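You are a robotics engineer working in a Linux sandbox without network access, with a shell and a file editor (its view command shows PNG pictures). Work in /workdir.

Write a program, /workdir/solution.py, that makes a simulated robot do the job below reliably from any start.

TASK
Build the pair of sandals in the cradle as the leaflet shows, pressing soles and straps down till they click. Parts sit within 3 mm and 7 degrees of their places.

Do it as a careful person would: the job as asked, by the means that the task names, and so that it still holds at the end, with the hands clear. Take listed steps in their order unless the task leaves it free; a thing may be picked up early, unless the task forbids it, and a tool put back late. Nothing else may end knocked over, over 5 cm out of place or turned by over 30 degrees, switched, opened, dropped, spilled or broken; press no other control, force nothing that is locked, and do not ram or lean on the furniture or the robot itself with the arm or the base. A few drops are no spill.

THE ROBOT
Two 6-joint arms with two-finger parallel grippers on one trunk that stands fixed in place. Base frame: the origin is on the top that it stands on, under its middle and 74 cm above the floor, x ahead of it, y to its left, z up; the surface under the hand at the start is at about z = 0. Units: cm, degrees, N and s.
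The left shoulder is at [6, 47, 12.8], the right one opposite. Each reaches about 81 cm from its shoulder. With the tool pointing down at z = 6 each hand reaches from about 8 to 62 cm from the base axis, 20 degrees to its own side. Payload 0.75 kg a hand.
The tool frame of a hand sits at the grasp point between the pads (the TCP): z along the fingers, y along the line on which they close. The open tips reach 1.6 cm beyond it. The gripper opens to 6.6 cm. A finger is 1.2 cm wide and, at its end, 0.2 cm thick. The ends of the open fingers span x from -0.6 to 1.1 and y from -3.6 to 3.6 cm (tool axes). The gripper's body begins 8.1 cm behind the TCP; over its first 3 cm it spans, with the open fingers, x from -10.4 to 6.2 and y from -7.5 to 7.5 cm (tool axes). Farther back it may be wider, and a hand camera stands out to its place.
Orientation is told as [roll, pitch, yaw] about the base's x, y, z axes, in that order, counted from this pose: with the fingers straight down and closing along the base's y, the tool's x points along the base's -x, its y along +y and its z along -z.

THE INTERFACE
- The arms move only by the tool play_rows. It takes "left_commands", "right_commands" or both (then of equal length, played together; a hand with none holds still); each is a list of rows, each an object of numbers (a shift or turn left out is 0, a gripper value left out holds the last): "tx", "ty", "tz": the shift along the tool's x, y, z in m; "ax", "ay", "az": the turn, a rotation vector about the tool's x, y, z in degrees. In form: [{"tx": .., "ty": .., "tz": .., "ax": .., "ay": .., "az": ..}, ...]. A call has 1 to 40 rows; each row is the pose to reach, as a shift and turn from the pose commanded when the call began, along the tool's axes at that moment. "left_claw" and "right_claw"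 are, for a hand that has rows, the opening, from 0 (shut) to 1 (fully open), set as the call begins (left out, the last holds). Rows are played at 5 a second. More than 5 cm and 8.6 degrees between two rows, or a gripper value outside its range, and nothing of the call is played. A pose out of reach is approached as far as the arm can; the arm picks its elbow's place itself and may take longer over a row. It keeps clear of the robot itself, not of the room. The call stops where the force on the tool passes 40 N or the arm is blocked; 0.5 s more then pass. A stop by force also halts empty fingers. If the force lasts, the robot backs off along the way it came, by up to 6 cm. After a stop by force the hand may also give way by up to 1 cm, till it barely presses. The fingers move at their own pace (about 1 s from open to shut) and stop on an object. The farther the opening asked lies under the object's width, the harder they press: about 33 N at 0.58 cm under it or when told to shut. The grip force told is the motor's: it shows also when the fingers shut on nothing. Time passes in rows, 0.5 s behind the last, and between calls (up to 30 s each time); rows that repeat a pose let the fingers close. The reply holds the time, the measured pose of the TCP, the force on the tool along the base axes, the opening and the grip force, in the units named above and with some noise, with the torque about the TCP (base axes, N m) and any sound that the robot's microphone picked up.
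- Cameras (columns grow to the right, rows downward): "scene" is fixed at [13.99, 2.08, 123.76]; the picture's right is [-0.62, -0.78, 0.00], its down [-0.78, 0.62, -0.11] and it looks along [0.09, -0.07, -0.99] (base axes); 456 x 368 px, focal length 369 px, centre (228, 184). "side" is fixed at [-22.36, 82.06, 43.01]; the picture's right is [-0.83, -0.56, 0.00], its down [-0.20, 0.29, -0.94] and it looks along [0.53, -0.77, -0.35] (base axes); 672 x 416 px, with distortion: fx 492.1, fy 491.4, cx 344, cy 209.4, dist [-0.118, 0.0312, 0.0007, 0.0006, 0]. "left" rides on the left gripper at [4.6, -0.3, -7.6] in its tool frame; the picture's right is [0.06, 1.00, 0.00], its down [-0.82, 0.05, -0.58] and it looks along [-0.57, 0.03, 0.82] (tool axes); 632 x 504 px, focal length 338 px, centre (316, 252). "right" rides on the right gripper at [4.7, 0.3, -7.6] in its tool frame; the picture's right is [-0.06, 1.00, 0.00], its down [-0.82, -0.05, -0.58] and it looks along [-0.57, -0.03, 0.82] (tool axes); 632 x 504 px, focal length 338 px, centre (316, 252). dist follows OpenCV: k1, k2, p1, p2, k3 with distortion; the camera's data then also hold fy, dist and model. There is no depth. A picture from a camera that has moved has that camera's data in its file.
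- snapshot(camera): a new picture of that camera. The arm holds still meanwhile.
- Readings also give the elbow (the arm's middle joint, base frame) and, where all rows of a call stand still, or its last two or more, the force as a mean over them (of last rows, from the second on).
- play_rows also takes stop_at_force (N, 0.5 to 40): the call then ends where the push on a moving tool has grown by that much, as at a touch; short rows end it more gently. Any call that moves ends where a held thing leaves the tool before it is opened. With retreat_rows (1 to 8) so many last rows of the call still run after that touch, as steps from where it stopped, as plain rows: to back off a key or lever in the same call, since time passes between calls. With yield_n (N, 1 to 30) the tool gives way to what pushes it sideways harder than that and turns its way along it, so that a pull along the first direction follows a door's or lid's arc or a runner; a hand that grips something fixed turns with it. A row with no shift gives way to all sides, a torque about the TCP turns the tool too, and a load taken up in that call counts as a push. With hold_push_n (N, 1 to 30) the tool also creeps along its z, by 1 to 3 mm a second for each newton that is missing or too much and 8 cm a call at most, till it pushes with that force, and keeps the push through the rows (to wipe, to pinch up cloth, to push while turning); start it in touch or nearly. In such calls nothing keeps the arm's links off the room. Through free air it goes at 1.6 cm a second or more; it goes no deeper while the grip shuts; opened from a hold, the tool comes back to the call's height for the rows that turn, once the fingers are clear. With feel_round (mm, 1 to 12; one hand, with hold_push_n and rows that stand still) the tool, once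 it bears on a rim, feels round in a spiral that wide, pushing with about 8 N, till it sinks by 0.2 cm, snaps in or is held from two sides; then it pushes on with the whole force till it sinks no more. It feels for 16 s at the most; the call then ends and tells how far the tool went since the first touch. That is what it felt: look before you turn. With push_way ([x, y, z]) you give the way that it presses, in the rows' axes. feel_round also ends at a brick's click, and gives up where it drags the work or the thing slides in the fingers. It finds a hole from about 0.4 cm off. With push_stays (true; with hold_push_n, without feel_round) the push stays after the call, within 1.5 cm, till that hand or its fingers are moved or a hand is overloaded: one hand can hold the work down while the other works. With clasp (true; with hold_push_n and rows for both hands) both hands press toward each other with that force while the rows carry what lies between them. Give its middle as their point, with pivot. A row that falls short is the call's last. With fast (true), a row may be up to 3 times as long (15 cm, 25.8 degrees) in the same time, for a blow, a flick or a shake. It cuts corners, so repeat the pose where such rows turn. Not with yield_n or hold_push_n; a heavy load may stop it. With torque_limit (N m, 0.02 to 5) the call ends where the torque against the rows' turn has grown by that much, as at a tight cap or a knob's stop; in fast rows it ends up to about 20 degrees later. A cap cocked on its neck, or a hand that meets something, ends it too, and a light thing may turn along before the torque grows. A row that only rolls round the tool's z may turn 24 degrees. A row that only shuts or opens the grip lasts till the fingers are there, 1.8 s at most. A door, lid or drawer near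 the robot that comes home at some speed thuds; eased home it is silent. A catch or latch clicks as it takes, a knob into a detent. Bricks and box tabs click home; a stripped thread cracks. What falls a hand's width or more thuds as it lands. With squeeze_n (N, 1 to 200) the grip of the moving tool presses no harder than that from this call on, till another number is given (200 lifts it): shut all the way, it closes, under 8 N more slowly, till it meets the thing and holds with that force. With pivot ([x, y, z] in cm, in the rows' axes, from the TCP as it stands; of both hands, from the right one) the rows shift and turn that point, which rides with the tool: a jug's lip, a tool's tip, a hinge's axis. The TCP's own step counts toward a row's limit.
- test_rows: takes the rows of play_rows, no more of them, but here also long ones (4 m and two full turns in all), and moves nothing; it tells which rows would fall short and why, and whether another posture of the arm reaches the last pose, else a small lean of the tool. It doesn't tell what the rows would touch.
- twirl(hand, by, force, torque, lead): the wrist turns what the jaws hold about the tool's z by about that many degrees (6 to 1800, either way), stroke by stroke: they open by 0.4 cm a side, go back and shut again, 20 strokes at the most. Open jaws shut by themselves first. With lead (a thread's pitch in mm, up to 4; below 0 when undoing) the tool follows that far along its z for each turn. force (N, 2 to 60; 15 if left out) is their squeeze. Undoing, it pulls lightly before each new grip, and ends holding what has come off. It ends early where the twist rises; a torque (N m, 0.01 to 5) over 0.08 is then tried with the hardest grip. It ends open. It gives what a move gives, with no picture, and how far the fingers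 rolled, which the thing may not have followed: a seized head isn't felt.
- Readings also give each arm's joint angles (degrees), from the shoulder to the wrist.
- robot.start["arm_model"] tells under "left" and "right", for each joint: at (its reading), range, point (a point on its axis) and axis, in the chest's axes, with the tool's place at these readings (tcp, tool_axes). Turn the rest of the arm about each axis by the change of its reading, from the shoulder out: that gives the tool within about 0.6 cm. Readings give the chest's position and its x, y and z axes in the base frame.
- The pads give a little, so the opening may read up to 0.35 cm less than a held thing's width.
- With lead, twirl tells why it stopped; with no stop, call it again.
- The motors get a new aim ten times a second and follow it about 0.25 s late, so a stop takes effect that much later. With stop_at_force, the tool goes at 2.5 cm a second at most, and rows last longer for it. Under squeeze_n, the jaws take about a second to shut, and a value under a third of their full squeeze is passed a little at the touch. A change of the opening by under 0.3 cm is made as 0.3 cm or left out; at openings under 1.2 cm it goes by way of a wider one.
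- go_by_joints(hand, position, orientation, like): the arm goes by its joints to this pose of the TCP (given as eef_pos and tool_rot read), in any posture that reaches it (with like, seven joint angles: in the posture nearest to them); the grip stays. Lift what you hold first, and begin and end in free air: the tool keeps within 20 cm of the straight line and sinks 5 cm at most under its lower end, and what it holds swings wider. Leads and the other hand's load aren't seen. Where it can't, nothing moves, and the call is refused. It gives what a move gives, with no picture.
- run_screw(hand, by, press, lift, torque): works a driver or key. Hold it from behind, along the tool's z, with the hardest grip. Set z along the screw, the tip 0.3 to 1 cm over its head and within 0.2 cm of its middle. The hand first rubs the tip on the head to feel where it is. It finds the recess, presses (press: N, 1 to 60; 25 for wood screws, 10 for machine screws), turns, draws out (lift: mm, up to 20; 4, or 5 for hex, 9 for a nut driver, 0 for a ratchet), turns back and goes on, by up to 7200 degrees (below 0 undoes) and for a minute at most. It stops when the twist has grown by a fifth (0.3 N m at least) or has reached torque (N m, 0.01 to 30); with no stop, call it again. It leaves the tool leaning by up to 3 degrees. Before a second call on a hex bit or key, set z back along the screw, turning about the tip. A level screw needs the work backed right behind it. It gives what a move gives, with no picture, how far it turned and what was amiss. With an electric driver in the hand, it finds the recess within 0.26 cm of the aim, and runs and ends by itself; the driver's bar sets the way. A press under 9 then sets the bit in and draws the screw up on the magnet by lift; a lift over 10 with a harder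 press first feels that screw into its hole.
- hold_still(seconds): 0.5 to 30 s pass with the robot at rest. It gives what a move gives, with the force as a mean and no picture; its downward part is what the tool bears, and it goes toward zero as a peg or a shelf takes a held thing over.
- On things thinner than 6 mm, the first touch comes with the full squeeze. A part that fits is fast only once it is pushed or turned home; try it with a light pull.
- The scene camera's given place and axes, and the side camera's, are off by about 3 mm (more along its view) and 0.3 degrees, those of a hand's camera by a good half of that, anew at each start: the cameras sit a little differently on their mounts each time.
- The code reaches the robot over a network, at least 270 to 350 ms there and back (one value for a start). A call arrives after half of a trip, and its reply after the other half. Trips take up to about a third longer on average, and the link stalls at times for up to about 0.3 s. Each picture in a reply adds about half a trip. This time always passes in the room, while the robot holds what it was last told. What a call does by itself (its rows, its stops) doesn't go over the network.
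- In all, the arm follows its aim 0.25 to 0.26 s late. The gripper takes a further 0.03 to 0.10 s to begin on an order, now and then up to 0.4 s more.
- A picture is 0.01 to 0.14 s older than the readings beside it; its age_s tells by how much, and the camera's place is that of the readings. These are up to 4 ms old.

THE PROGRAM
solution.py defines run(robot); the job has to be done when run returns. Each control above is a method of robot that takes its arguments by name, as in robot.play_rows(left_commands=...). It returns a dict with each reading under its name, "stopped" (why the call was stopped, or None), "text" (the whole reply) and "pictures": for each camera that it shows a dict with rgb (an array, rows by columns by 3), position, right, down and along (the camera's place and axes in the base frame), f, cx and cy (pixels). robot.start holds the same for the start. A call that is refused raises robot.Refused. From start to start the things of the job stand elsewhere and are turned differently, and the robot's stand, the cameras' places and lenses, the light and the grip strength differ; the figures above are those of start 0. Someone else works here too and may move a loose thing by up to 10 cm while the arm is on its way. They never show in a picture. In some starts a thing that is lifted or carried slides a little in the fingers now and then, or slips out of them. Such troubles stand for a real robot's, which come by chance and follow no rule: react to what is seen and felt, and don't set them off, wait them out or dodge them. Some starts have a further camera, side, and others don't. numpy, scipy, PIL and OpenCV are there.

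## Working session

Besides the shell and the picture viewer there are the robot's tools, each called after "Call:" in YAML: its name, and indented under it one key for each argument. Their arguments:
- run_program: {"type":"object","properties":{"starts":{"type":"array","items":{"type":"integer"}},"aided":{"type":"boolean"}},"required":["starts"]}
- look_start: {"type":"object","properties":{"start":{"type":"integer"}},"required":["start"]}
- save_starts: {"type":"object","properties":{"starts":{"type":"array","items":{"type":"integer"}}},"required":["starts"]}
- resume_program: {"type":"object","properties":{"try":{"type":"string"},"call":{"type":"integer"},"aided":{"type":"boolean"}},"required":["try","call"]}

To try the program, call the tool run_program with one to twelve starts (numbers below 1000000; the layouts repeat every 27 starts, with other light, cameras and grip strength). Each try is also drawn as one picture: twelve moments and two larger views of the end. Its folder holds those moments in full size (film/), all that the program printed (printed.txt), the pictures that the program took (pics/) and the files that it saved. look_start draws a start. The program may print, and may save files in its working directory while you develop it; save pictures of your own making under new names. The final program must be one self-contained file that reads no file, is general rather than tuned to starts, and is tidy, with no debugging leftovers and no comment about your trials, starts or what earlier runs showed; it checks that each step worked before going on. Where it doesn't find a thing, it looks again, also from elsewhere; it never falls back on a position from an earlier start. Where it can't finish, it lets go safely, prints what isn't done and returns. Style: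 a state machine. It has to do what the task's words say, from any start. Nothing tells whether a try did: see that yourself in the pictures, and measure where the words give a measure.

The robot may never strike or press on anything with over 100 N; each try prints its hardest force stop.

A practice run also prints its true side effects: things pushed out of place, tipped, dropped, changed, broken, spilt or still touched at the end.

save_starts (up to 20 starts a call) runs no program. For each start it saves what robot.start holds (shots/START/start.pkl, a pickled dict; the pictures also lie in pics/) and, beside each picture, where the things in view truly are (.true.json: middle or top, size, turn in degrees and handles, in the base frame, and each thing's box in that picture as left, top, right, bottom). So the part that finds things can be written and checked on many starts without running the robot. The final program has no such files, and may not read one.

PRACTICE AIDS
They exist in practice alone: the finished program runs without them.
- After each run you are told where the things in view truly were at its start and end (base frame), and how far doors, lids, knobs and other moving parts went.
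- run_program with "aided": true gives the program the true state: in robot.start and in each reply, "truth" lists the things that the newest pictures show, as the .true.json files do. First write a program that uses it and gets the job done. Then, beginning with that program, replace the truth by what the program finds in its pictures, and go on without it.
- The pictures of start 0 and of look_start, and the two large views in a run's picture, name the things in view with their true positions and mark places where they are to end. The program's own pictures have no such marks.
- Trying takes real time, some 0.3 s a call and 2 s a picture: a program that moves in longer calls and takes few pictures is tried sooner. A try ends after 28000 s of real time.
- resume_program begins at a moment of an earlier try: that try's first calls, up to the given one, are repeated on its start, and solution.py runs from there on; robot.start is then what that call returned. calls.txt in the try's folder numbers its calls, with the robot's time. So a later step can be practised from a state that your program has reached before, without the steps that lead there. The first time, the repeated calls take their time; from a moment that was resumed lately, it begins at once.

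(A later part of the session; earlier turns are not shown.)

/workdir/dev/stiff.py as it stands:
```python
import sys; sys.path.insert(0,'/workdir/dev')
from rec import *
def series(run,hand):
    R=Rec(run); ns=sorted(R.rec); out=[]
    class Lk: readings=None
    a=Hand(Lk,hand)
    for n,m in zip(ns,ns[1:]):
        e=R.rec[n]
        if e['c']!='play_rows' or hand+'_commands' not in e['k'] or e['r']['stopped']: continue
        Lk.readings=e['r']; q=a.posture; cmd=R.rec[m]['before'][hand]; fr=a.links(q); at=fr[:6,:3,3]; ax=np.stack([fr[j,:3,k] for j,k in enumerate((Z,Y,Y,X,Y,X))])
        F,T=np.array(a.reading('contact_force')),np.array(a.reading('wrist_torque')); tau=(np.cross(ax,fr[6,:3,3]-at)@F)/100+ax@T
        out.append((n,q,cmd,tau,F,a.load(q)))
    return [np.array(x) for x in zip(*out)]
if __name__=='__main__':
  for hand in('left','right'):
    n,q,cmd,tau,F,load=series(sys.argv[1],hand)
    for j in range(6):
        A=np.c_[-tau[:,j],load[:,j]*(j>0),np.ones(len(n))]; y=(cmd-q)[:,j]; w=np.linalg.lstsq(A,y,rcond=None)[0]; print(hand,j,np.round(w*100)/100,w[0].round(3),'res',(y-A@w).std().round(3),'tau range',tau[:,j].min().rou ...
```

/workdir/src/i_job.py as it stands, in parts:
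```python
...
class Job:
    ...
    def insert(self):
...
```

```bash
cd /workdir && cat > /tmp/d.py <<'E'
import sys; sys.path.insert(0,'/workdir/dev')
from stiff import *
for hand in('left','right'):
    n,q,cmd,tau,F,load=series('019',hand)
    k=np.flatnonzero((np.diff(n)==1)&(F[:-1,2]>9)&(F[1:,2]>9)); d=np.diff(cmd-q,axis=0)[k]; t=-np.diff(tau,axis=0)[k]
    print(hand,len(k),(d*t).sum(0)/(t*t).sum(0),(d*d).sum(0)/(d*t).sum(0))
    for i in k[:9]: print(n[i+1],'d',np.diff(cmd-q,axis=0)[i],'tau',-np.diff(tau,axis=0)[i],'dq',np.diff(q,axis=0)[i])
    i=np.flatnonzero(F[:,2]>20)[:5]
    for j in i: print(n[j],(cmd-q-SAG*load)[j],-tau[j],F[j],load[j])
E
python3 /tmp/d.py
```

```text
left 15 [0.12 0.2  0.13 0.1  0.42 0.2 ] [0.28 0.26 0.52 1.71 0.88 7.54]
194 d [-0.    0.53  0.24  0.01 -0.52  0.  ] tau [ 0.04  2.14  0.44 -0.07 -0.72 -0.  ] dq [ 0.   -0.17  0.31 -0.01 -0.39 -0.01]
195 d [ 0.    0.75 -0.16  0.   -0.07 -0.03] tau [-0.31  2.36  0.4  -0.03 -0.79  0.01] dq [-0.   -0.4   0.71  0.   -0.83  0.02]
196 d [ 0.    0.47  0.15  0.   -0.55  0.01] tau [ 0.26  1.86 -0.01 -0.01 -0.96 -0.06] dq [-0.   -0.11  0.4  -0.   -0.35 -0.01]
823 d [ 0.01  0.71 -0.11 -0.02 -0.11 -0.02] tau [-0.33  1.61  0.37 -0.04 -0.49  0.05] dq [-0.01 -0.38  0.7   0.02 -0.81  0.02]
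824 d [-0.01  0.45  0.19  0.04 -0.6  -0.  ] tau [ 0.25  1.74 -0.34  0.03 -1.22 -0.05] dq [ 0.01 -0.11  0.4  -0.04 -0.32 -0.  ]
1006 d [-0.12  0.48  0.24 -0.03 -0.28  0.01] tau [-0.55  1.25  0.15 -0.2  -0.54  0.01] dq [ 0.12 -0.3   0.57  0.03 -0.72 -0.01]
1007 d [-0.07  0.51  0.17  0.03 -0.13  0.08] tau [-0.18  1.83  0.44 -0.05 -0.53  0.01] dq [ 0.07 -0.31  0.63 -0.03 -0.87 -0.09]
1008 d [-0.01  0.51  0.2  -0.09 -0.29  0.07] tau [-0.14  2.46  1.07 -0.11 -0.31  0.01] dq [ 0.01 -0.31  0.6   0.09 -0.7  -0.07]
1009 d [-0.01  0.3   0.59 -0.04 -0.8  -0.01] tau [ 0.23  2.52  0.82  0.05 -0.53  0.1 ] dq [ 0.01 -0.09  0.19  0.04 -0.19 -0.  ]
195 [ 0.22  2.12  1.51  0.09 -1.57  0.06] [ 0.24 10.51  4.9  -0.03 -1.04  0.05] [-2.2  2.5 21.4] [  0.   -13.34  -5.68  -0.    -0.12  -0.01]
196 [ 0.22  2.58  1.66  0.09 -2.13  0.07] [ 0.5  12.37  4.89 -0.03 -2.   -0.01] [-4.7  5.9 25.9] [  0.   -13.32  -5.67  -0.    -0.12  -0.01]
824 [ 0.18  2.14  1.04 -0.17 -1.42  0.05] [ 0.35  9.95  4.01 -0.08 -1.66  0.  ] [-3.5  4.4 20.9] [  0.   -13.33  -5.7   -0.    -0.11  -0.01]
1008 [ 0.07  2.59  1.53 -0.2  -0.89 -0.05] [-0.17 11.89  6.58 -0.23 -0.02 -0.09] [ 0.5  0.1 22.2] [  0.   -13.63  -5.66   0.14   0.05   0.01]
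1009 [ 0.06  2.89  2.13 -0.24 -1.69 -0.06] [ 0.05 14.4   7.41 -0.18 -0.56  0.01] [-1.6  2.  27.1] [  0.   -13.62  -5.66   0.14   0.05   0.01]
right 6 [0.02 0.23 0.11 0.12 0.61 0.02] [  0.08   0.23   0.37   1.28   0.68 154.94]
231 d [-0.    0.65  0.14  0.02 -0.44 -0.06] tau [ 0.22  2.53  0.25  0.08 -0.96  0.01] dq [ 0.   -0.18  0.33 -0.02 -0.49  0.06]
232 d [ 0.02  0.61  0.19 -0.03 -0.55 -0.04] tau [ 0.05  2.4   0.33  0.03 -0.84 -0.01] dq [-0.02 -0.14  0.28  0.03 -0.38  0.04]
233 d [ 0.    0.65  0.    0.01 -0.45 -0.06] tau [-0.08  3.33  1.29 -0.04 -0.56  0.01] dq [-0.   -0.18  0.46 -0.01 -0.48  0.06]
892 d [ 0.01  0.67  0.09 -0.03 -0.34  0.  ] tau [ 0.03  2.76  0.73 -0.06 -0.71 -0.07] dq [-0.01 -0.22  0.41  0.03 -0.6   0.  ]
893 d [-0.01  0.57  0.26  0.02 -0.57 -0.11] tau [-0.44  2.43  0.32 -0.18 -0.93 -0.02] dq [ 0.01 -0.12  0.23 -0.02 -0.38  0.11]
894 d [-0.    0.55  0.15 -0.08 -0.55  0.01] tau [ 0.01  2.67  1.12 -0.1  -0.38 -0.02] dq [ 0.   -0.1   0.34  0.08 -0.4  -0.01]
232 [-0.25  2.02  1.51 -0.02 -1.77  0.27] [-0.42  9.99  4.46 -0.05 -1.27  0.08] [-3.5 -3.7 23.1] [  0.   -11.38  -5.21  -0.08   0.07  -0.  ]
233 [-0.25  2.66  1.51 -0.01 -2.22  0.21] [-0.5  13.31  5.75 -0.1  -1.83  0.09] [-5.  -5.6 31. ] [  0.   -11.35  -5.2   -0.08   0.06  -0.  ]
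893 [-0.36  2.35  1.27  0.16 -1.79  0.33] [-0.79 10.95  4.55 -0.17 -1.74  0.04] [-5.3 -4.7 25.6] [  0.   -11.35  -5.25  -0.08   0.07  -0.  ]
894 [-0.36  2.9   1.42  0.08 -2.33  0.34] [-0.78 13.62  5.67 -0.28 -2.12  0.02] [-6.3 -6.1 31.8] [  0.   -11.33  -5.24  -0.08   0.06  -0.  ]
```

```bash
cd /workdir; wc -l src/*.py; ls dev runs | head -100
```

```text
    86 src/a_geometry.py
   281 src/b_shapes.py
   218 src/c_vision.py
   191 src/d_arm.py
   166 src/e_kinds.py
   127 src/e_room.py
   151 src/f_sight.py
   323 src/g_bench.py
   171 src/h_plan.py
   390 src/i_job.py
  2104 total
dev:
__pycache__
arm.py
ba.py
ba1.pkl
ba1.py
ba2.pkl
ba2.py
ba3.pkl
ba3.py
ba4.pkl
ba4.py
cal0.pkl
cals.pkl
col0.py
collect.py
crop.py
data.py
devrun.py
eng.py
fing.py
fing2.py
fr.py
furn.py
hy.py
init.py
kin.py
mod.py
par0.json
plan.py
reach.py
rec.py
rect.py
rig.py
scenes.py
sheet.py
stiff.py
stock.py
stocks.pkl

runs:
003_start0
004_start0
005_start0
006_start0
006_start1
006_start2
007_start0
008_start0
009_start0
010_start0
011_start0
012_start0
013_start0
014_start0
015_start0
016_start3
017_start3
018_start1
018_start12
018_start14
018_start15
018_start16
018_start23
018_start5
018_start8
019_start1
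```

```bash
cd /workdir; cat src/a_geometry.py src/b_shapes.py
```

```text
"""Builds the pair of sandals in the cradle, in the order of the leaflet.

Lengths are in cm and angles in degrees. A pose is a 4 x 4 matrix.
"""
import itertools
from dataclasses import dataclass, replace
from functools import cache, cached_property

import cv2
import numpy as np
from numpy.linalg import inv, norm
from scipy.interpolate import CubicSpline
from scipy.spatial import ConvexHull
from scipy.spatial.transform import Rotation


class Trouble(Exception):
    """A step didn't work out."""


# ------------------------------------------------------------------ geometry

X, Y, Z = 0, 1, 2


def spin(axis, degrees):
    angle = np.radians(degrees)
    i, j = (axis + 1) % 3, (axis + 2) % 3
    pose = np.zeros(np.shape(angle) + (4, 4))
    pose[..., 3, 3] = pose[..., axis, axis] = 1
    pose[..., i, i] = pose[..., j, j] = np.cos(angle)
    pose[..., j, i], pose[..., i, j] = np.sin(angle), -np.sin(angle)
    return pose


def shift(x=0.0, y=0.0, z=0.0):
    pose = np.tile(np.eye(4), np.broadcast(x, y, z).shape + (1, 1))
    pose[..., X, 3], pose[..., Y, 3], pose[..., Z, 3] = x, y, z
    return pose


def to_pose(step):
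    """The pose for six numbers: a shift and a rotation vector."""
    pose = shift(*step[:3])
    pose[:3, :3] = cv2.Rodrigues(np.radians(step[3:]))[0]
    return pose


def to_step(pose):
    return np.r_[pose[:3, 3], Rotation.from_matrix(pose[:3, :3]).as_rotvec(degrees=True)]


def put(pose, points):
    moved = np.asarray(points, float) @ np.swapaxes(pose[..., :3, :3], -1, -2)
    return moved + (pose[..., None, :3, 3] if np.ndim(points) > 1 else pose[..., :3, 3])


def raised(pose, height):
    return shift(z=height) @ pose


def flat(x, y, yaw):
    return shift(x, y) @ spin(Z, yaw)


def nudged(pose, step, pivot):
    """The pose shifted and turned by a step in the outer axes, about a point given in its own."""
    centre = shift(*put(pose, pivot))
    return centre @ to_pose(step) @ inv(centre) @ pose


def apart(first, second):
    """The distance and the angle between two poses."""
    step = to_step(inv(first) @ second)
    return norm(step[:3]), norm(step[3:])


def unit(vectors):
    return vectors / np.maximum(norm(vectors, axis=-1, keepdims=True), 1e-12)


def grid(*axes):
    return np.stack(np.meshgrid(*axes, indexing="ij"), -1).reshape(-1, len(axes))


DOWN = spin(Y, 180)
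from a_geometry import *
# -------------------------------------------------------------------- shapes

WHITE, CORK, BROWN, BLUE, YELLOW, ORANGE, RED, BENCH, GREY, UNSEEN = range(10)
STRAP_PAINTS = (YELLOW, ORANGE, RED)


def circle(x, y, radius, count=24):
    angle = np.arange(count) * 2 * np.pi / count
    return np.c_[x + radius * np.cos(angle), y + radius * np.sin(angle)]


def box(x, y, half_x, half_y):
    return np.array([[-1, -1], [1, -1], [1, 1], [-1, 1]]) * [half_x, half_y] + [x, y]


def level(ring, z):
    return np.c_[ring, np.broadcast_to(z, len(ring))]


def spline(points, count, closed=False):
    """Points along a smooth curve, and the normals to their right."""
    points = np.r_[points, points[:1]] if closed else points
    curve = CubicSpline(np.arange(len(points)), points, bc_type="periodic" if closed else "not-a-knot")
    along = np.linspace(0, len(points) - 1, count, endpoint=not closed)
    return curve(along), unit(curve(along, 1))[:, ::-1] * [1, -1]


class Shape:
    """A body made of prisms, with points along its edges and the two faces that meet at each."""

    def __init__(self, paint):
        self.paint, self.prisms, self.solids = paint, [], []
        self.edges, self.cloud = np.zeros((0, 4, 3)), np.zeros((0, 3))

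    @cached_property
    def corners(self):
        return np.concatenate([ring.reshape(-1, 3) for prism in self.prisms for ring in prism])

    @cached_property
    def middle(self):
        return (self.corners.min(0) + self.corners.max(0)) / 2

    def add_edges(self, starts, ends, faces, others, frame):
        counts = np.round(norm(ends - starts, axis=1) / 0.3 + 0.25).astype(int)
        which = np.repeat(np.arange(len(starts)), counts)
        part = np.concatenate([(np.arange(count) + 0.5) / max(count, 1) for count in counts])[:, None]
        edges = np.stack([starts[which] + (ends - starts)[which] * part, unit(ends - starts)[which],
                          faces[which], others[which]], 1) @ frame[:3, :3].T
        self.edges = np.r_[self.edges, edges]

    def add_walls(self, rings, frame=np.eye(4), hole=False, foot=True):
        """Adds the edges of a wall that runs through rings, from the lowest up."""
        rings = np.array(rings)
        if (cv2.contourArea(rings[0, :, :2].astype("f4"), True) > 0) == hole:
            rings = rings[:, ::-1]
        ahead = np.roll(rings, -1, 1)
        walls = unit(np.cross((ahead - rings)[:-1] + (ahead - rings)[1:], np.diff(rings, axis=0)))
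        top = np.tile([0, 0, 1.0], (rings.shape[1], 1))
        faces = [-top, *walls, top]
        for k in range(0 if foot else 1, len(rings)):
            self.add_edges(rings[k], ahead[k], faces[k + 1], faces[k], frame)
        for k in range(len(walls) if foot and not hole else 0):
            self.add_edges(rings[k], rings[k + 1], walls[k], np.roll(walls[k], 1, 0), frame)

    def add_mark(self, ring, z):
        top = np.tile([0, 0, 1.0], (len(ring), 1))
        self.add_edges(level(ring, z), level(np.roll(ring, -1, 0), z), top, top, np.eye(4))

    def add_solid(self, ring, low, high, frame=np.eye(4), holes=()):
        self.prisms.append([put(frame, np.array([level(r, low), level(r, high)])) for r in (ring, *holes)])
        first, last = np.r_[ring.min(0) - 0.05, np.min(low)], np.r_[ring.max(0) + 0.05, np.max(high)]
        mask = np.zeros(np.ceil((last - first) * 40).astype(int)[1::-1] + 1, np.uint8)
        cv2.fillPoly(mask, [np.round((r - first[:2]) * 640).astype(np.int32) for r in (ring, *holes)], 1, shift=4)
        inside = np.argwhere(mask[::8, ::8])[:, ::-1] / 5 + first[:2]
        heights = np.linspace(first[Z], last[Z], 2 if len(inside) > 600 else int((last - first)[Z] / 0.22) + 2)
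        self.cloud = np.r_[self.cloud, put(frame, np.concatenate([level(np.r_[inside, ring], z) for z in heights]))]
        self.solids.append((inv(frame), first, last, cv2.erode(mask, np.ones((3, 3), np.uint8)) > 0))

    def add_prism(self, ring, low, high, frame=np.eye(4), holes=(), foot=True):
        for outline in (ring, *holes):
            self.add_walls([level(outline, low), level(outline, high)], frame, outline is not ring, foot)
        self.add_solid(ring, low, high, frame, holes)

    def hides(self, eye, points):
        """Which of the points the body hides from the eye, all in its own axes."""
        hidden = np.zeros(len(points), bool)
        for frame, first, last, mask in self.solids:
            start = put(frame, eye)
            rays = put(frame, points) - start + 1e-9
            walls = (np.array([first, last])[:, None] - start) / rays
            enter, leave = np.maximum(walls.min(0).max(1), 0), np.minimum(walls.max(0).min(1), 1)
            k = np.flatnonzero((leave > enter) & ~hidden)
            if len(k):
                count = int(np.clip(((leave - enter)[k] * norm(rays[k, :2], axis=1)).max() / 0.12, 3, 48))
                spots = start[:2] + np.linspace(enter[k], leave[k], count)[..., None] * rays[k, :2]
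                cells = np.rint((spots - first[:2]) * 40).astype(int).clip(0, np.array(mask.shape[::-1]) - 1)
                hidden[k] = mask[cells[..., Y], cells[..., X]].any(0)
        return hidden

    def draw(self, canvas, project, pose):
        """Fills the body's silhouette."""
        for prism in self.prisms:
            rings = [np.round(np.clip(project(put(pose, ends)), -4000, 4000) * 16).astype(np.int32) for ends in prism]
            for end in (0, 1):
                cv2.fillPoly(canvas, [ring[end] for ring in rings], 1, shift=4)
            low, high = rings[0]
            for wall in np.stack([low, high, np.roll(high, 1, 0), np.roll(low, 1, 0)], 1):
                cv2.fillConvexPoly(canvas, wall, 1, shift=4)
        return canvas


# The left sole, toes toward +x; the right one is its mirror image.
SOLE = np.array([
    [-8.576, -0.048], [-8.019, -1.504], [-6.85, -2.236], [-5.42, -2.43], [-3.925, -2.36], [-2.022, -2.294],
    [-0.712, -2.347], [0.845, -2.672], [2.741, -3.212], [4.037, -3.364], [5.351, -3.331], [6.95, -2.8],
    [8.177, -1.674], [8.576, -0.132], [8.049, 1.37], [6.958, 2.434], [5.706, 3.072], [4.133, 3.363],
    [2.423, 3.329], [1.031, 3.116], [-0.622, 2.831], [-2.043, 2.698], [-3.832, 2.628], [-5.084, 2.604],
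    [-6.732, 2.382], [-8.097, 1.511]])
# The pairs of slots: middle x and y, half the distance between the two, length.
SLOTS = {"heel strap": (-3.946, 0.14, 2.02, 1.508), "ankle strap": (-0.68, 0.215, 2.052, 1.707),
         "middle strap": (2.242, 0.181, 2.542, 1.707), "toe strap": (5.164, -0.113, 2.601, 1.707)}
# The middle line of an arched strap, as y and z from the top of a leg to the crown.
ARCHES = {"toe strap": [(2.601, 1.578), (2.534, 2.317), (2.17, 3.093), (1.277, 3.702), (0, 3.872)],
          "middle strap": [(2.542, 1.832), (2.484, 2.8), (2.103, 3.767), (1.229, 4.466), (0, 4.643)],
          "ankle strap": [(2.052, 1.906), (2.162, 3.283), (1.905, 4.526), (1.153, 5.387), (0, 5.625)]}
LOOP = [(-0.67, 2.024), (-1.807, 1.93), (-3.009, 1.636), (-4.0, 0.905), (-4.341, 0)]
PLATE, OUTSOLE, MIDSOLE, FOOTBED = 1.17, 0.88, 1.4, 0.7
POCKET, PEGS = (-6.27, 0.05), ((-1.99, 0.05), (6.88, 0.05))
ACROSS = spin(Z, 90) @ spin(X, 90)


def make_outsole(side):
    shape = Shape(WHITE)
    shape.add_prism(spline(SOLE, 78, True)[0] * [1, side], 0, OUTSOLE)
    for x, y in PEGS:
        shape.add_solid(circle(x, y * side, 0.33, 8), OUTSOLE, OUTSOLE + 0.65)
    return shape


def make_midsole(side):
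    shape = Shape(CORK)
    shape.add_prism(spline(SOLE, 78, True)[0] * [1, side], 0, MIDSOLE)
    shape.add_solid(circle(PEGS[1][X], PEGS[1][Y] * side, 0.28, 8), MIDSOLE, MIDSOLE + 0.4)
    shape.add_mark(circle(*POCKET, 1.21) * [1, side], MIDSOLE)
    for (x, y, half, length), way in itertools.product(SLOTS.values(), (-1, 1)):
        shape.add_mark(box(x, y * side + way * half, length / 2, 0.185), MIDSOLE)
    return shape


def make_footbed(side):
    curve, normals = spline(SOLE, 104, True)
    curve = curve - 0.05 * normals
    rims = []
    for way, rim in ((-1, curve[:53]), (1, np.r_[curve[52:], curve[:1]][::-1])):
        points = rim
        for x, y, half, length in SLOTS.values():
            rear, front = x - length / 2 - 0.06, x + length / 2 + 0.06
            outer, inner = np.interp([rear, front], *rim.T), y + way * (half - 0.245)
            notch = [(rear, outer[0]), (rear, inner), (front, inner), (front, outer[1])]
            points = np.r_[points[points[:, X] < rear - 0.1], notch, points[points[:, X] > front + 0.1]]
        rims.append(points)
    shape = Shape(BROWN)
    shape.add_prism(np.r_[rims[0], rims[1][-2:0:-1]] * [1, side], 0, FOOTBED, holes=[circle(*POCKET, 1.23) * [1, side]])
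    return shape


def make_cushion():
    shape = Shape(BLUE)
    shape.add_walls([level(circle(0, 0, r), z) for r, z in ((1.05, 0), (1.167, 0.14), (1.167, 1.41), (1.04, 1.57))])
    shape.add_solid(circle(0, 0, 1.11), 0.05, 1.52)
    return shape


def arch(name, count):
    half = np.array(ARCHES[name])
    return spline(np.r_[half, half[-2::-1] * [-1, 1]], count)


def make_arch(name, paint):
    line, normals = arch(name, 25)
    half = line[0, 0]
    line = np.r_[[(half, 0), (half, 0.26)], line, [(-half, 0.26), (-half, 0)]]
    normals = np.r_[[(1, 0)] * 3, normals[1:-1], [(-1, 0)] * 3] * np.r_[0.06, [0.14] * 27, 0.06][:, None]
    width = np.tile(np.r_[0.62, [0.775] * 27, 0.62], 2)
    shape = Shape(paint)
    shape.add_prism(np.r_[line + normals, (line - normals)[::-1]], -width, width, ACROSS)
    return shape


def loop(count):
    return spline(np.r_[LOOP, np.array(LOOP)[-2::-1] * [1, -1]], count)


def make_heel_strap():
    shape = Shape(RED)
    width = np.array([0.49, 0.67, 0.67, 0.67, 0.67, 0.49])
    for y in (-2.024, 2.024):
        post = np.c_[y + np.array([0.055, 0.133, 0.133, -0.133, -0.133, -0.055]), [0, 0.29, 5.15, 5.15, 0.29, 0]]
        shape.add_prism(post, -width, width, ACROSS)
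    line, normals = loop(21)
    shape.add_prism(np.r_[line + 0.128 * normals, (line - 0.128 * normals)[::-1]], 3.9, 5.09)
    return shape


def resting(shape, *turns):
    """Poses of a shape that lies on a level top, turned these ways, with its middle over the origin."""
    poses = [turn @ shift(*-shape.middle) for turn in turns]
    return [raised(pose, -put(pose, shape.corners)[:, Z].min()) for pose in poses]


def seat(side):
    return shift(-0.016, 5.549 * side, PLATE)


def make_cradle():
    shape = Shape(GREY)
    shape.add_prism(box(0, 0, 10.406, 10.957), 0, PLATE)
    for x, y in box(0, 0, 9.518, 9.989):
        shape.add_mark(circle(x, y, 0.465, 10), PLATE + 0.03)
    curve, normals = spline(SOLE, 500, True)
    for side, (first, last) in itertools.product((1, -1), ((-50, 54), (200, 291))):
        k = np.linspace(first, last, 20).round().astype(int)
        wall = np.r_[curve[k] + 0.575 * normals[k], (curve[k] + 0.109 * normals[k])[::-1]] * [1, side]
        shape.add_prism(wall + seat(side)[:2, 3], PLATE, PLATE + 0.5, foot=False)
    return shape


def make_rack(side):
    shape = Shape(CORK)
    shape.add_prism(box(0, 0, 1.675, 16.4), 0, 1.38)
    shape.add_prism(box(-4.26, 4.1 * side, 0.43, 0.58), 0, 4.12)
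    shape.add_prism(box(-2.75, 4.1 * side, 1.08, 0.58), 0, 0.54)
    for y in (-14.36, -10.244, -6.65, -1.545, 2.081, 6.112, 9.679, 14.89):
        shape.add_mark(box(0, y * side, 0.82, 0.187), 1.38)
    return shape


def make_leaflet():
    shape = Shape(WHITE)
    shape.add_prism(EASEL, -21, 21, spin(X, 90))
    return shape


EASEL = np.array([[-9.65, 0], [5.65, 26.5], [9.65, 0]])
# The bench that the cradle is screwed to, in the cradle's axes. Walls stand behind it and to its right.
BENCH_FROM, BENCH_TO = np.array([-40, -60.7]), np.array([42, 60])
CRADLE, LEAFLET = make_cradle(), make_leaflet()
RACKS = {side: make_rack(side) for side in (1, -1)}

# The hand as convex pieces, in tool axes. A finger's y counts from its pad.
FINGERTIP = np.array([[0.78, 0.03, 1.85], [-0.22, 0, 1.77], [-2.146, 0.537, -3.5], [1.526, 2.069, -2.2]])
FINGER = [np.r_[FINGERTIP, [[-2.5, 0.62, -4.5], [-2.5, 2.6, -4.5], [2.3, 0.5, -2.9], [1.75, 2.5, -3.0]]],
          np.r_[[(x, y, z) for x, z in circle(1.85, -3.75, 1.05, 10) for y in (0.5, 2.65)],
                grid([-2.4, 2.1], [0.6, 2.7], [-4.4, -5.6])]]
BODY = [grid([-2.4, 2.4], [-6, 6], [-7.8, -5.6]), grid([-2.4, 3.2], [-7.5, 7.5], [-10.6, -7.8]),
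        grid([3, 6.3], [-1.6, 1.6], [-10, -6.8]), grid([-2.8, 2.8], [-3, 3], [-22.5, -10.6]),
        np.array([(x, y, z) for x, z in ((-9.2, -8.2), (-10.5, -11.5), (-6.6, -13.3), (-2, -12.5), (-5, -10))
                  for y in (-2.4, 2.4)])]
PAD, TIP = np.array([0.28, 0, 1.3]), np.array([0.28, 0, 1.8])


def skin(pieces, spacing):
    """Points spread over the surfaces of convex pieces."""
    points = [*pieces]
    for piece in pieces:
        for a, b, c in piece[ConvexHull(piece).simplices]:
            parts = np.linspace(0, 1, int(max(norm(b - a), norm(c - a), norm(c - b)) / spacing) + 2)
            parts = grid(parts, parts)
            points.append(a + parts[parts.sum(1) < 1.001] @ [b - a, c - a])
    points = np.concatenate(points)
    return points[np.unique(np.floor(points / spacing), axis=0, return_index=True)[1]]


FINGER_SKIN, BODY_SKIN = np.r_[FINGERTIP, skin(FINGER[:1], 0.55), skin(FINGER[1:], 1.3)], skin(BODY, 2.2)


def fingers(points, opening):
    """The same points on the one finger and then on the other."""
    points = points + np.multiply.outer(opening, [[0, 0.5, 0]])
    return np.concatenate([points, points * [1, -1, 1]], -2)
```

```bash
cd /workdir; cat src/c_vision.py
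```

```text
from b_shapes import *
# -------------------------------------------------------------------- vision

# Each paint, from light to shade, as log(red / green) and log(blue / green) counted from the bench's.
TINTS = {BENCH: [(0, 0), (0.25, -0.02)], GREY: [(0.16, -0.18), (0.2, -0.26)], BLUE: [(-0.28, 0.07), (-0.6, 0.18)],
         BROWN: [(0.39, -0.37), (0.43, -0.41)], CORK: [(0.39, -0.55), (0.43, -0.64), (0.5, -0.85), (0.56, -1.1), (0.62, -1.35)],
         YELLOW: [(0.25, -0.58), (0.31, -0.8), (0.35, -1.1), (0.38, -1.5)],
         ORANGE: [(0.58, -0.48), (0.62, -0.68), (0.7, -0.9), (0.77, -1.15), (0.85, -1.5)],
         RED: [(0.6, -0.08), (0.68, -0.3), (0.9, -0.35), (1.1, -0.2), (1.3, -0.45)]}
TINT_STEPS = np.arange(-2, 2, 0.02)
PAINT_TABLE = np.array(list(TINTS), np.uint8)[np.argmin(
    [norm(grid(TINT_STEPS, TINT_STEPS)[:, None] - shades, axis=2).min(1) for shades in TINTS.values()], 0)].reshape(200, 200)


def tints(image):
    logs = np.log(image + 6)
    return np.dstack([logs[..., 0] - logs[..., 1], logs[..., 2] - logs[..., 1], logs.mean(2)])


def bench_tint(views):
    """The tint and the brightness of the bench, which is the bluest large thing in these views."""
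    samples = np.concatenate([tints(view.image)[~view.blocked][::23] for view in views])
    blueness = samples[:, 1] - samples[:, 0]
    return np.median(samples[blueness > np.percentile(blueness, 93) - 0.15], 0)


class View:
    """A picture with the pose of its camera."""

    def __init__(self, picture):
        self.focal, self.centre = picture["f"], np.array([picture["cx"], picture["cy"]]) - 0.5
        self.camera = shift(*picture["position"])
        self.camera[:3, :3] = Rotation.from_matrix(np.c_[picture["right"], picture["down"], picture["along"]]).as_matrix()
        self.image = cv2.GaussianBlur(np.asarray(picture["rgb"], "f4"), (0, 0), 0.6)
        self.blocked = np.zeros(self.image.shape[:2], bool)

    def find_paints(self, bench):
        relative = tints(self.image) - bench
        cells = np.rint((relative[..., :2] - TINT_STEPS[0]) / 0.02).astype(int).clip(0, len(TINT_STEPS) - 1)
        self.paints = PAINT_TABLE[cells[..., 0], cells[..., 1]]
        self.paints[(self.paints == GREY) & (relative[..., 2] > 0.25)] = WHITE
        self.paints[relative[..., 2] < -1.7] = GREY
        # Glare takes the blue out of a cushion's top.
        for ring in cv2.findContours((self.paints == BLUE).astype(np.uint8), cv2.RETR_EXTERNAL, cv2.CHAIN_APPROX_SIMPLE)[0]:
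            if cv2.contourArea(ring) > 20:
                cv2.fillConvexPoly(self.paints, cv2.convexHull(ring), BLUE)

    def pixels(self, points):
        """Where points in the camera's axes show."""
        return points[..., :2] / np.maximum(points[..., 2:], 0.3) * self.focal + self.centre

    def project(self, points):
        return self.pixels(put(inv(self.camera), points))

    def shows(self, pixels):
        size = np.array(self.blocked.shape[::-1])
        cells = np.rint(pixels).astype(int).clip(0, size - 1)
        return ((pixels > 4) & (pixels < size - 5)).all(-1) & ~self.blocked[cells[..., Y], cells[..., X]]

    def block(self, points):
        """Marks the picture as hidden behind the hull of these points, given in the camera's axes."""
        mask = np.zeros(self.blocked.shape, np.uint8)
        cv2.fillConvexPoly(mask, cv2.convexHull(np.clip(self.pixels(points), -4000, 4000).astype(np.int32)), 1)
        self.blocked |= cv2.dilate(mask, np.ones((7, 7), np.uint8)) > 0

    def silhouette(self, shape, pose, margin=0):
        mask = np.zeros(self.blocked.shape, np.uint8)
        seen = put(inv(self.camera) @ pose, shape.corners)
        if seen[:, Z].max() > 2 and (np.abs(self.pixels(seen) - self.centre) < 900).all(1).any():
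            shape.draw(mask, self.project, pose)
        return cv2.dilate(mask, np.ones((2 * margin + 1,) * 2, np.uint8)) > 0

    def spot(self, pixels, height):
        """Where the pixels lie on a level plane."""
        rays = np.concatenate([(pixels - self.centre) / self.focal, np.ones_like(pixels[..., :1])], -1) @ self.camera[:3, :3].T
        return self.camera[:3, 3] + rays * (height - self.camera[Z, 3]) / np.minimum(rays[..., Z:], -1e-3)

    def from_above(self, image, xs, ys, height):
        """The image as it falls on a level plane, with rows along x and columns along y."""
        pixels = self.project(level(grid(xs, ys), height)).reshape(len(xs), len(ys), 2)
        return cv2.remap(image, pixels.astype("f4"), None, cv2.INTER_LINEAR)

    def search(self, scores, shape, poses, spot, reach, cell=0.25):
        """Of the poses, shifted to within reach of the spot, the one whose silhouette best covers the high scores."""
        eye, height = self.camera[:3, 3], spot[Z] + 0.8
        poses = shift(*spot) @ poses

        def cast(points):
            return (eye + (points - eye) * (height - eye[Z]) / (points[..., Z:] - eye[Z]))[..., :2] - spot[:2]

        half, slack = int(np.abs(cast(put(poses, shape.corners))).max() / cell) + 4, int(reach / cell)
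        steps = np.arange(-half - slack, half + slack + 1) * cell
        plane = self.from_above(scores, spot[X] + steps, spot[Y] + steps, height)
        found = []
        for pose in poses:
            inside = shape.draw(np.zeros((2 * half + 1,) * 2, np.uint8), lambda p: cast(p)[..., ::-1] / cell + half, pose)
            rim = cv2.dilate(inside, np.ones((7, 7), np.uint8)) - inside
            stencil = inside - rim * min(inside.sum() / rim.sum(), 1.0)
            _, best, _, (column, row) = cv2.minMaxLoc(cv2.matchTemplate(plane, stencil.astype("f4"), cv2.TM_CCORR))
            found.append((best / norm(stencil), best / np.abs(stencil).sum(),
                          shift((row - slack) * cell, (column - slack) * cell) @ pose))
        return sorted(found, key=lambda item: -item[0])

    def outline(self, shape, pose, others):
        """The edge points of a shape that show, with their pixels, normals and weights. Poses are in the camera's axes."""
        points, along, face, other = np.swapaxes(shape.edges, 0, 1)
        sight = unit(inv(pose)[:3, 3] - points)
        front, behind = (sight * face).sum(1), (sight * other).sum(1)
        rim, mark = front * behind < 0, (face == other).all(1) & (face[:, Z] == 1)
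        crease = (front > 0) & (behind > 0) & (((face * other).sum(1) < 0.6) | mark)
        seen = put(pose, points)
        k = np.flatnonzero((rim | crease) & (seen[:, Z] > 2) & self.shows(self.pixels(seen)))
        k = k[::len(k) // 500 + 1]
        outside = put(pose, points[k] + 0.04 * unit(face[k] + other[k]) + 0.05 * sight[k])
        free = np.abs((sight[k] * along[k]).sum(1)) < 0.95
        for body, place in others:
            free &= ~body.hides(inv(place)[:3, 3], put(inv(place), outside))
        k = k[free]
        pixels = self.pixels(seen[k])
        normals = unit(self.pixels(put(pose, points[k] + 0.05 * along[k])) - pixels)[:, ::-1] * [1, -1]
        return points[k], pixels, normals, np.where(rim[k] | mark[k], 1, 0.4)

    def nearest_edges(self, pixels, normals, reach):
        """How far along each normal the picture has an edge; NaN where it has none."""
        if not len(pixels):
            return np.zeros(0)
        steps = np.arange(-reach - 1, reach + 1.01, 0.5)
        lines = pixels[:, None] + steps[:, None] * normals[:, None]
        colours = sum(cv2.remap(self.image, (lines + side * normals[:, None, ::-1] * [1, -1]).astype("f4"), None,
                                cv2.INTER_LINEAR, borderMode=cv2.BORDER_REPLICATE) for side in (-1, 0, 1)) / 3
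        change = colours[:, 2:] - colours[:, :-2]
        strength = np.sqrt(change.mean(2) ** 2 + 4 * change.var(2))
        before, here, after = strength[:, :-2], strength[:, 1:-1], strength[:, 2:]
        share = here / (strength.max(1, keepdims=True) + 1e-6)
        peaks = (here > before) & (here >= after) & (here > 4) & (share > 0.25)
        places = steps[2:-2] + 0.25 * (before - after) / np.minimum(before - 2 * here + after, -1e-6)
        best = np.where(peaks, (np.abs(places) + 0.5) / (share + 1e-6), np.inf).argmin(1)
        return np.where(peaks, places, np.nan)[np.arange(len(best)), best]

    def swivel(self, scene, reach=56):
        """The turn of the camera that best lays the edges of the scene's shapes on the picture."""
        _, pixels, normals, _ = map(np.concatenate, zip(*(self.outline(shape, pose, scene) for shape, pose in scene)))
        soft = cv2.GaussianBlur(self.image, (0, 0), 1.8).mean(2)
        slopes = np.dstack([cv2.Sobel(soft, -1, 1, 0), cv2.Sobel(soft, -1, 0, 1)]) * ~self.blocked[..., None] / 8
        every = len(pixels) // 350 + 1
        rays = level((pixels[::every] - self.centre) / self.focal, 1)

        def best_of(turns):
            turned = rays @ Rotation.from_rotvec(turns, degrees=True).as_matrix()
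            cells = np.rint(self.pixels(turned)).astype(int).clip(0, np.array(soft.shape[::-1]) - 1)
            across = np.abs((slopes[cells[..., Y], cells[..., X]] * normals[::every]).sum(-1))
            scores = np.minimum(across, 8).sum(1)
            return scores.max(), turns[scores.argmax()]

        pans = np.degrees(np.arange(-reach, reach + 1, 3) / self.focal)
        turn = max((best_of(grid(pans, pans, [roll])) for roll in np.arange(-9, 9.1, 1.5)), key=lambda found: found[0])[1]
        return to_pose(np.r_[0, 0, 0, best_of(turn + grid(*[np.linspace(-0.6, 0.6, 7)] * 3))[1]])


def settle(misses, guess, slack, scale, rounds=3):
    """Robust least squares: guess is improved so that misses(guess) gets small, each number within its slack of 0."""
    for _ in range(rounds):
        errors, weights = misses(guess)
        slopes = np.array([misses(guess + nudge)[0] - errors for nudge in np.diag(slack * 0.02)]) / 0.02
        weighted = slopes * weights / (1 + (errors / scale) ** 2) ** 2
        guess = guess - slack * np.linalg.solve(weighted @ slopes.T + np.eye(len(slack)), weighted @ errors + guess / slack)
    return guess


def align(views, scenes, slack, reaches, guess=None, fitted=None):
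    """Fits numbers to the edges in the views.

    scenes(numbers) gives for each view a list of shapes with their poses in the camera's axes. The first `fitted`
    of them are fitted; the rest only hide. Returns the numbers and, per view, how many edge points show and fit.
    """
    slack = np.asarray(slack, float)
    guess = np.zeros(len(slack)) if guess is None else guess
    for reach in reaches:
        matches = []
        for i, (view, scene) in enumerate(zip(views, scenes(guess))):
            for j, (shape, pose) in enumerate(scene[:fitted]):
                points, pixels, normals, weights = view.outline(shape, pose, scene)
                offsets = view.nearest_edges(pixels, normals, reach)
                targets = (pixels * normals).sum(1) + np.nan_to_num(offsets)
                matches.append((i, j, points, normals, targets, weights * np.isfinite(offsets)))
        owners, weights = np.concatenate([[m[0]] * len(m[2]) for m in matches]), np.concatenate([m[5] for m in matches])

        def misses(numbers):
            placed = scenes(numbers)
            return np.concatenate([(views[i].pixels(put(placed[i][j][1], points)) * normals).sum(1) - targets
                                   for i, j, points, normals, targets, _ in matches]), weights * 0.5

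        guess = settle(misses, guess, slack, 0.4 * reach + 0.2)
    good = (np.abs(misses(guess)[0]) < 1.2) & (weights > 0)
    return guess, np.array([((owners == i).sum(), good[owners == i].sum()) for i in range(len(views))])


def fit_lens(view, told, opening):
    """Where the hand's camera sits in the tool's axes, from the edges of the open fingers."""
    lines = ((0, 1, np.linspace(0.2, 0.8, 8)), (1, 2, np.linspace(0.04, 0.85, 25)), (0, 3, np.linspace(0.04, 0.6, 18)))
    points, ahead = (fingers(np.concatenate([FINGERTIP[a] + np.outer(parts + more, FINGERTIP[b] - FINGERTIP[a])
                                             for a, b, parts in lines]), opening) for more in (0, 0.02))

    def seen(numbers, what):
        return view.pixels(put(inv(told @ to_pose(numbers)), what))

    guess = np.zeros(6)
    for reach in (18, 12, 8, 4, 2):
        pixels = seen(guess, points)
        normals = unit(seen(guess, ahead) - pixels)[:, ::-1] * [1, -1]
        offsets = view.nearest_edges(pixels, normals, reach)
        found = np.isfinite(offsets) & view.shows(pixels)

        def misses(numbers):
            return ((seen(numbers, points) - pixels) * normals).sum(1) - np.nan_to_num(offsets), found

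        guess = settle(misses, guess, np.array([0.2, 0.2, 0.3, 0.12, 0.12, 0.12]), 0.6 * reach)
    return told @ to_pose(guess), (found & (np.abs(misses(guess)[0]) < 1.2)).mean()
```

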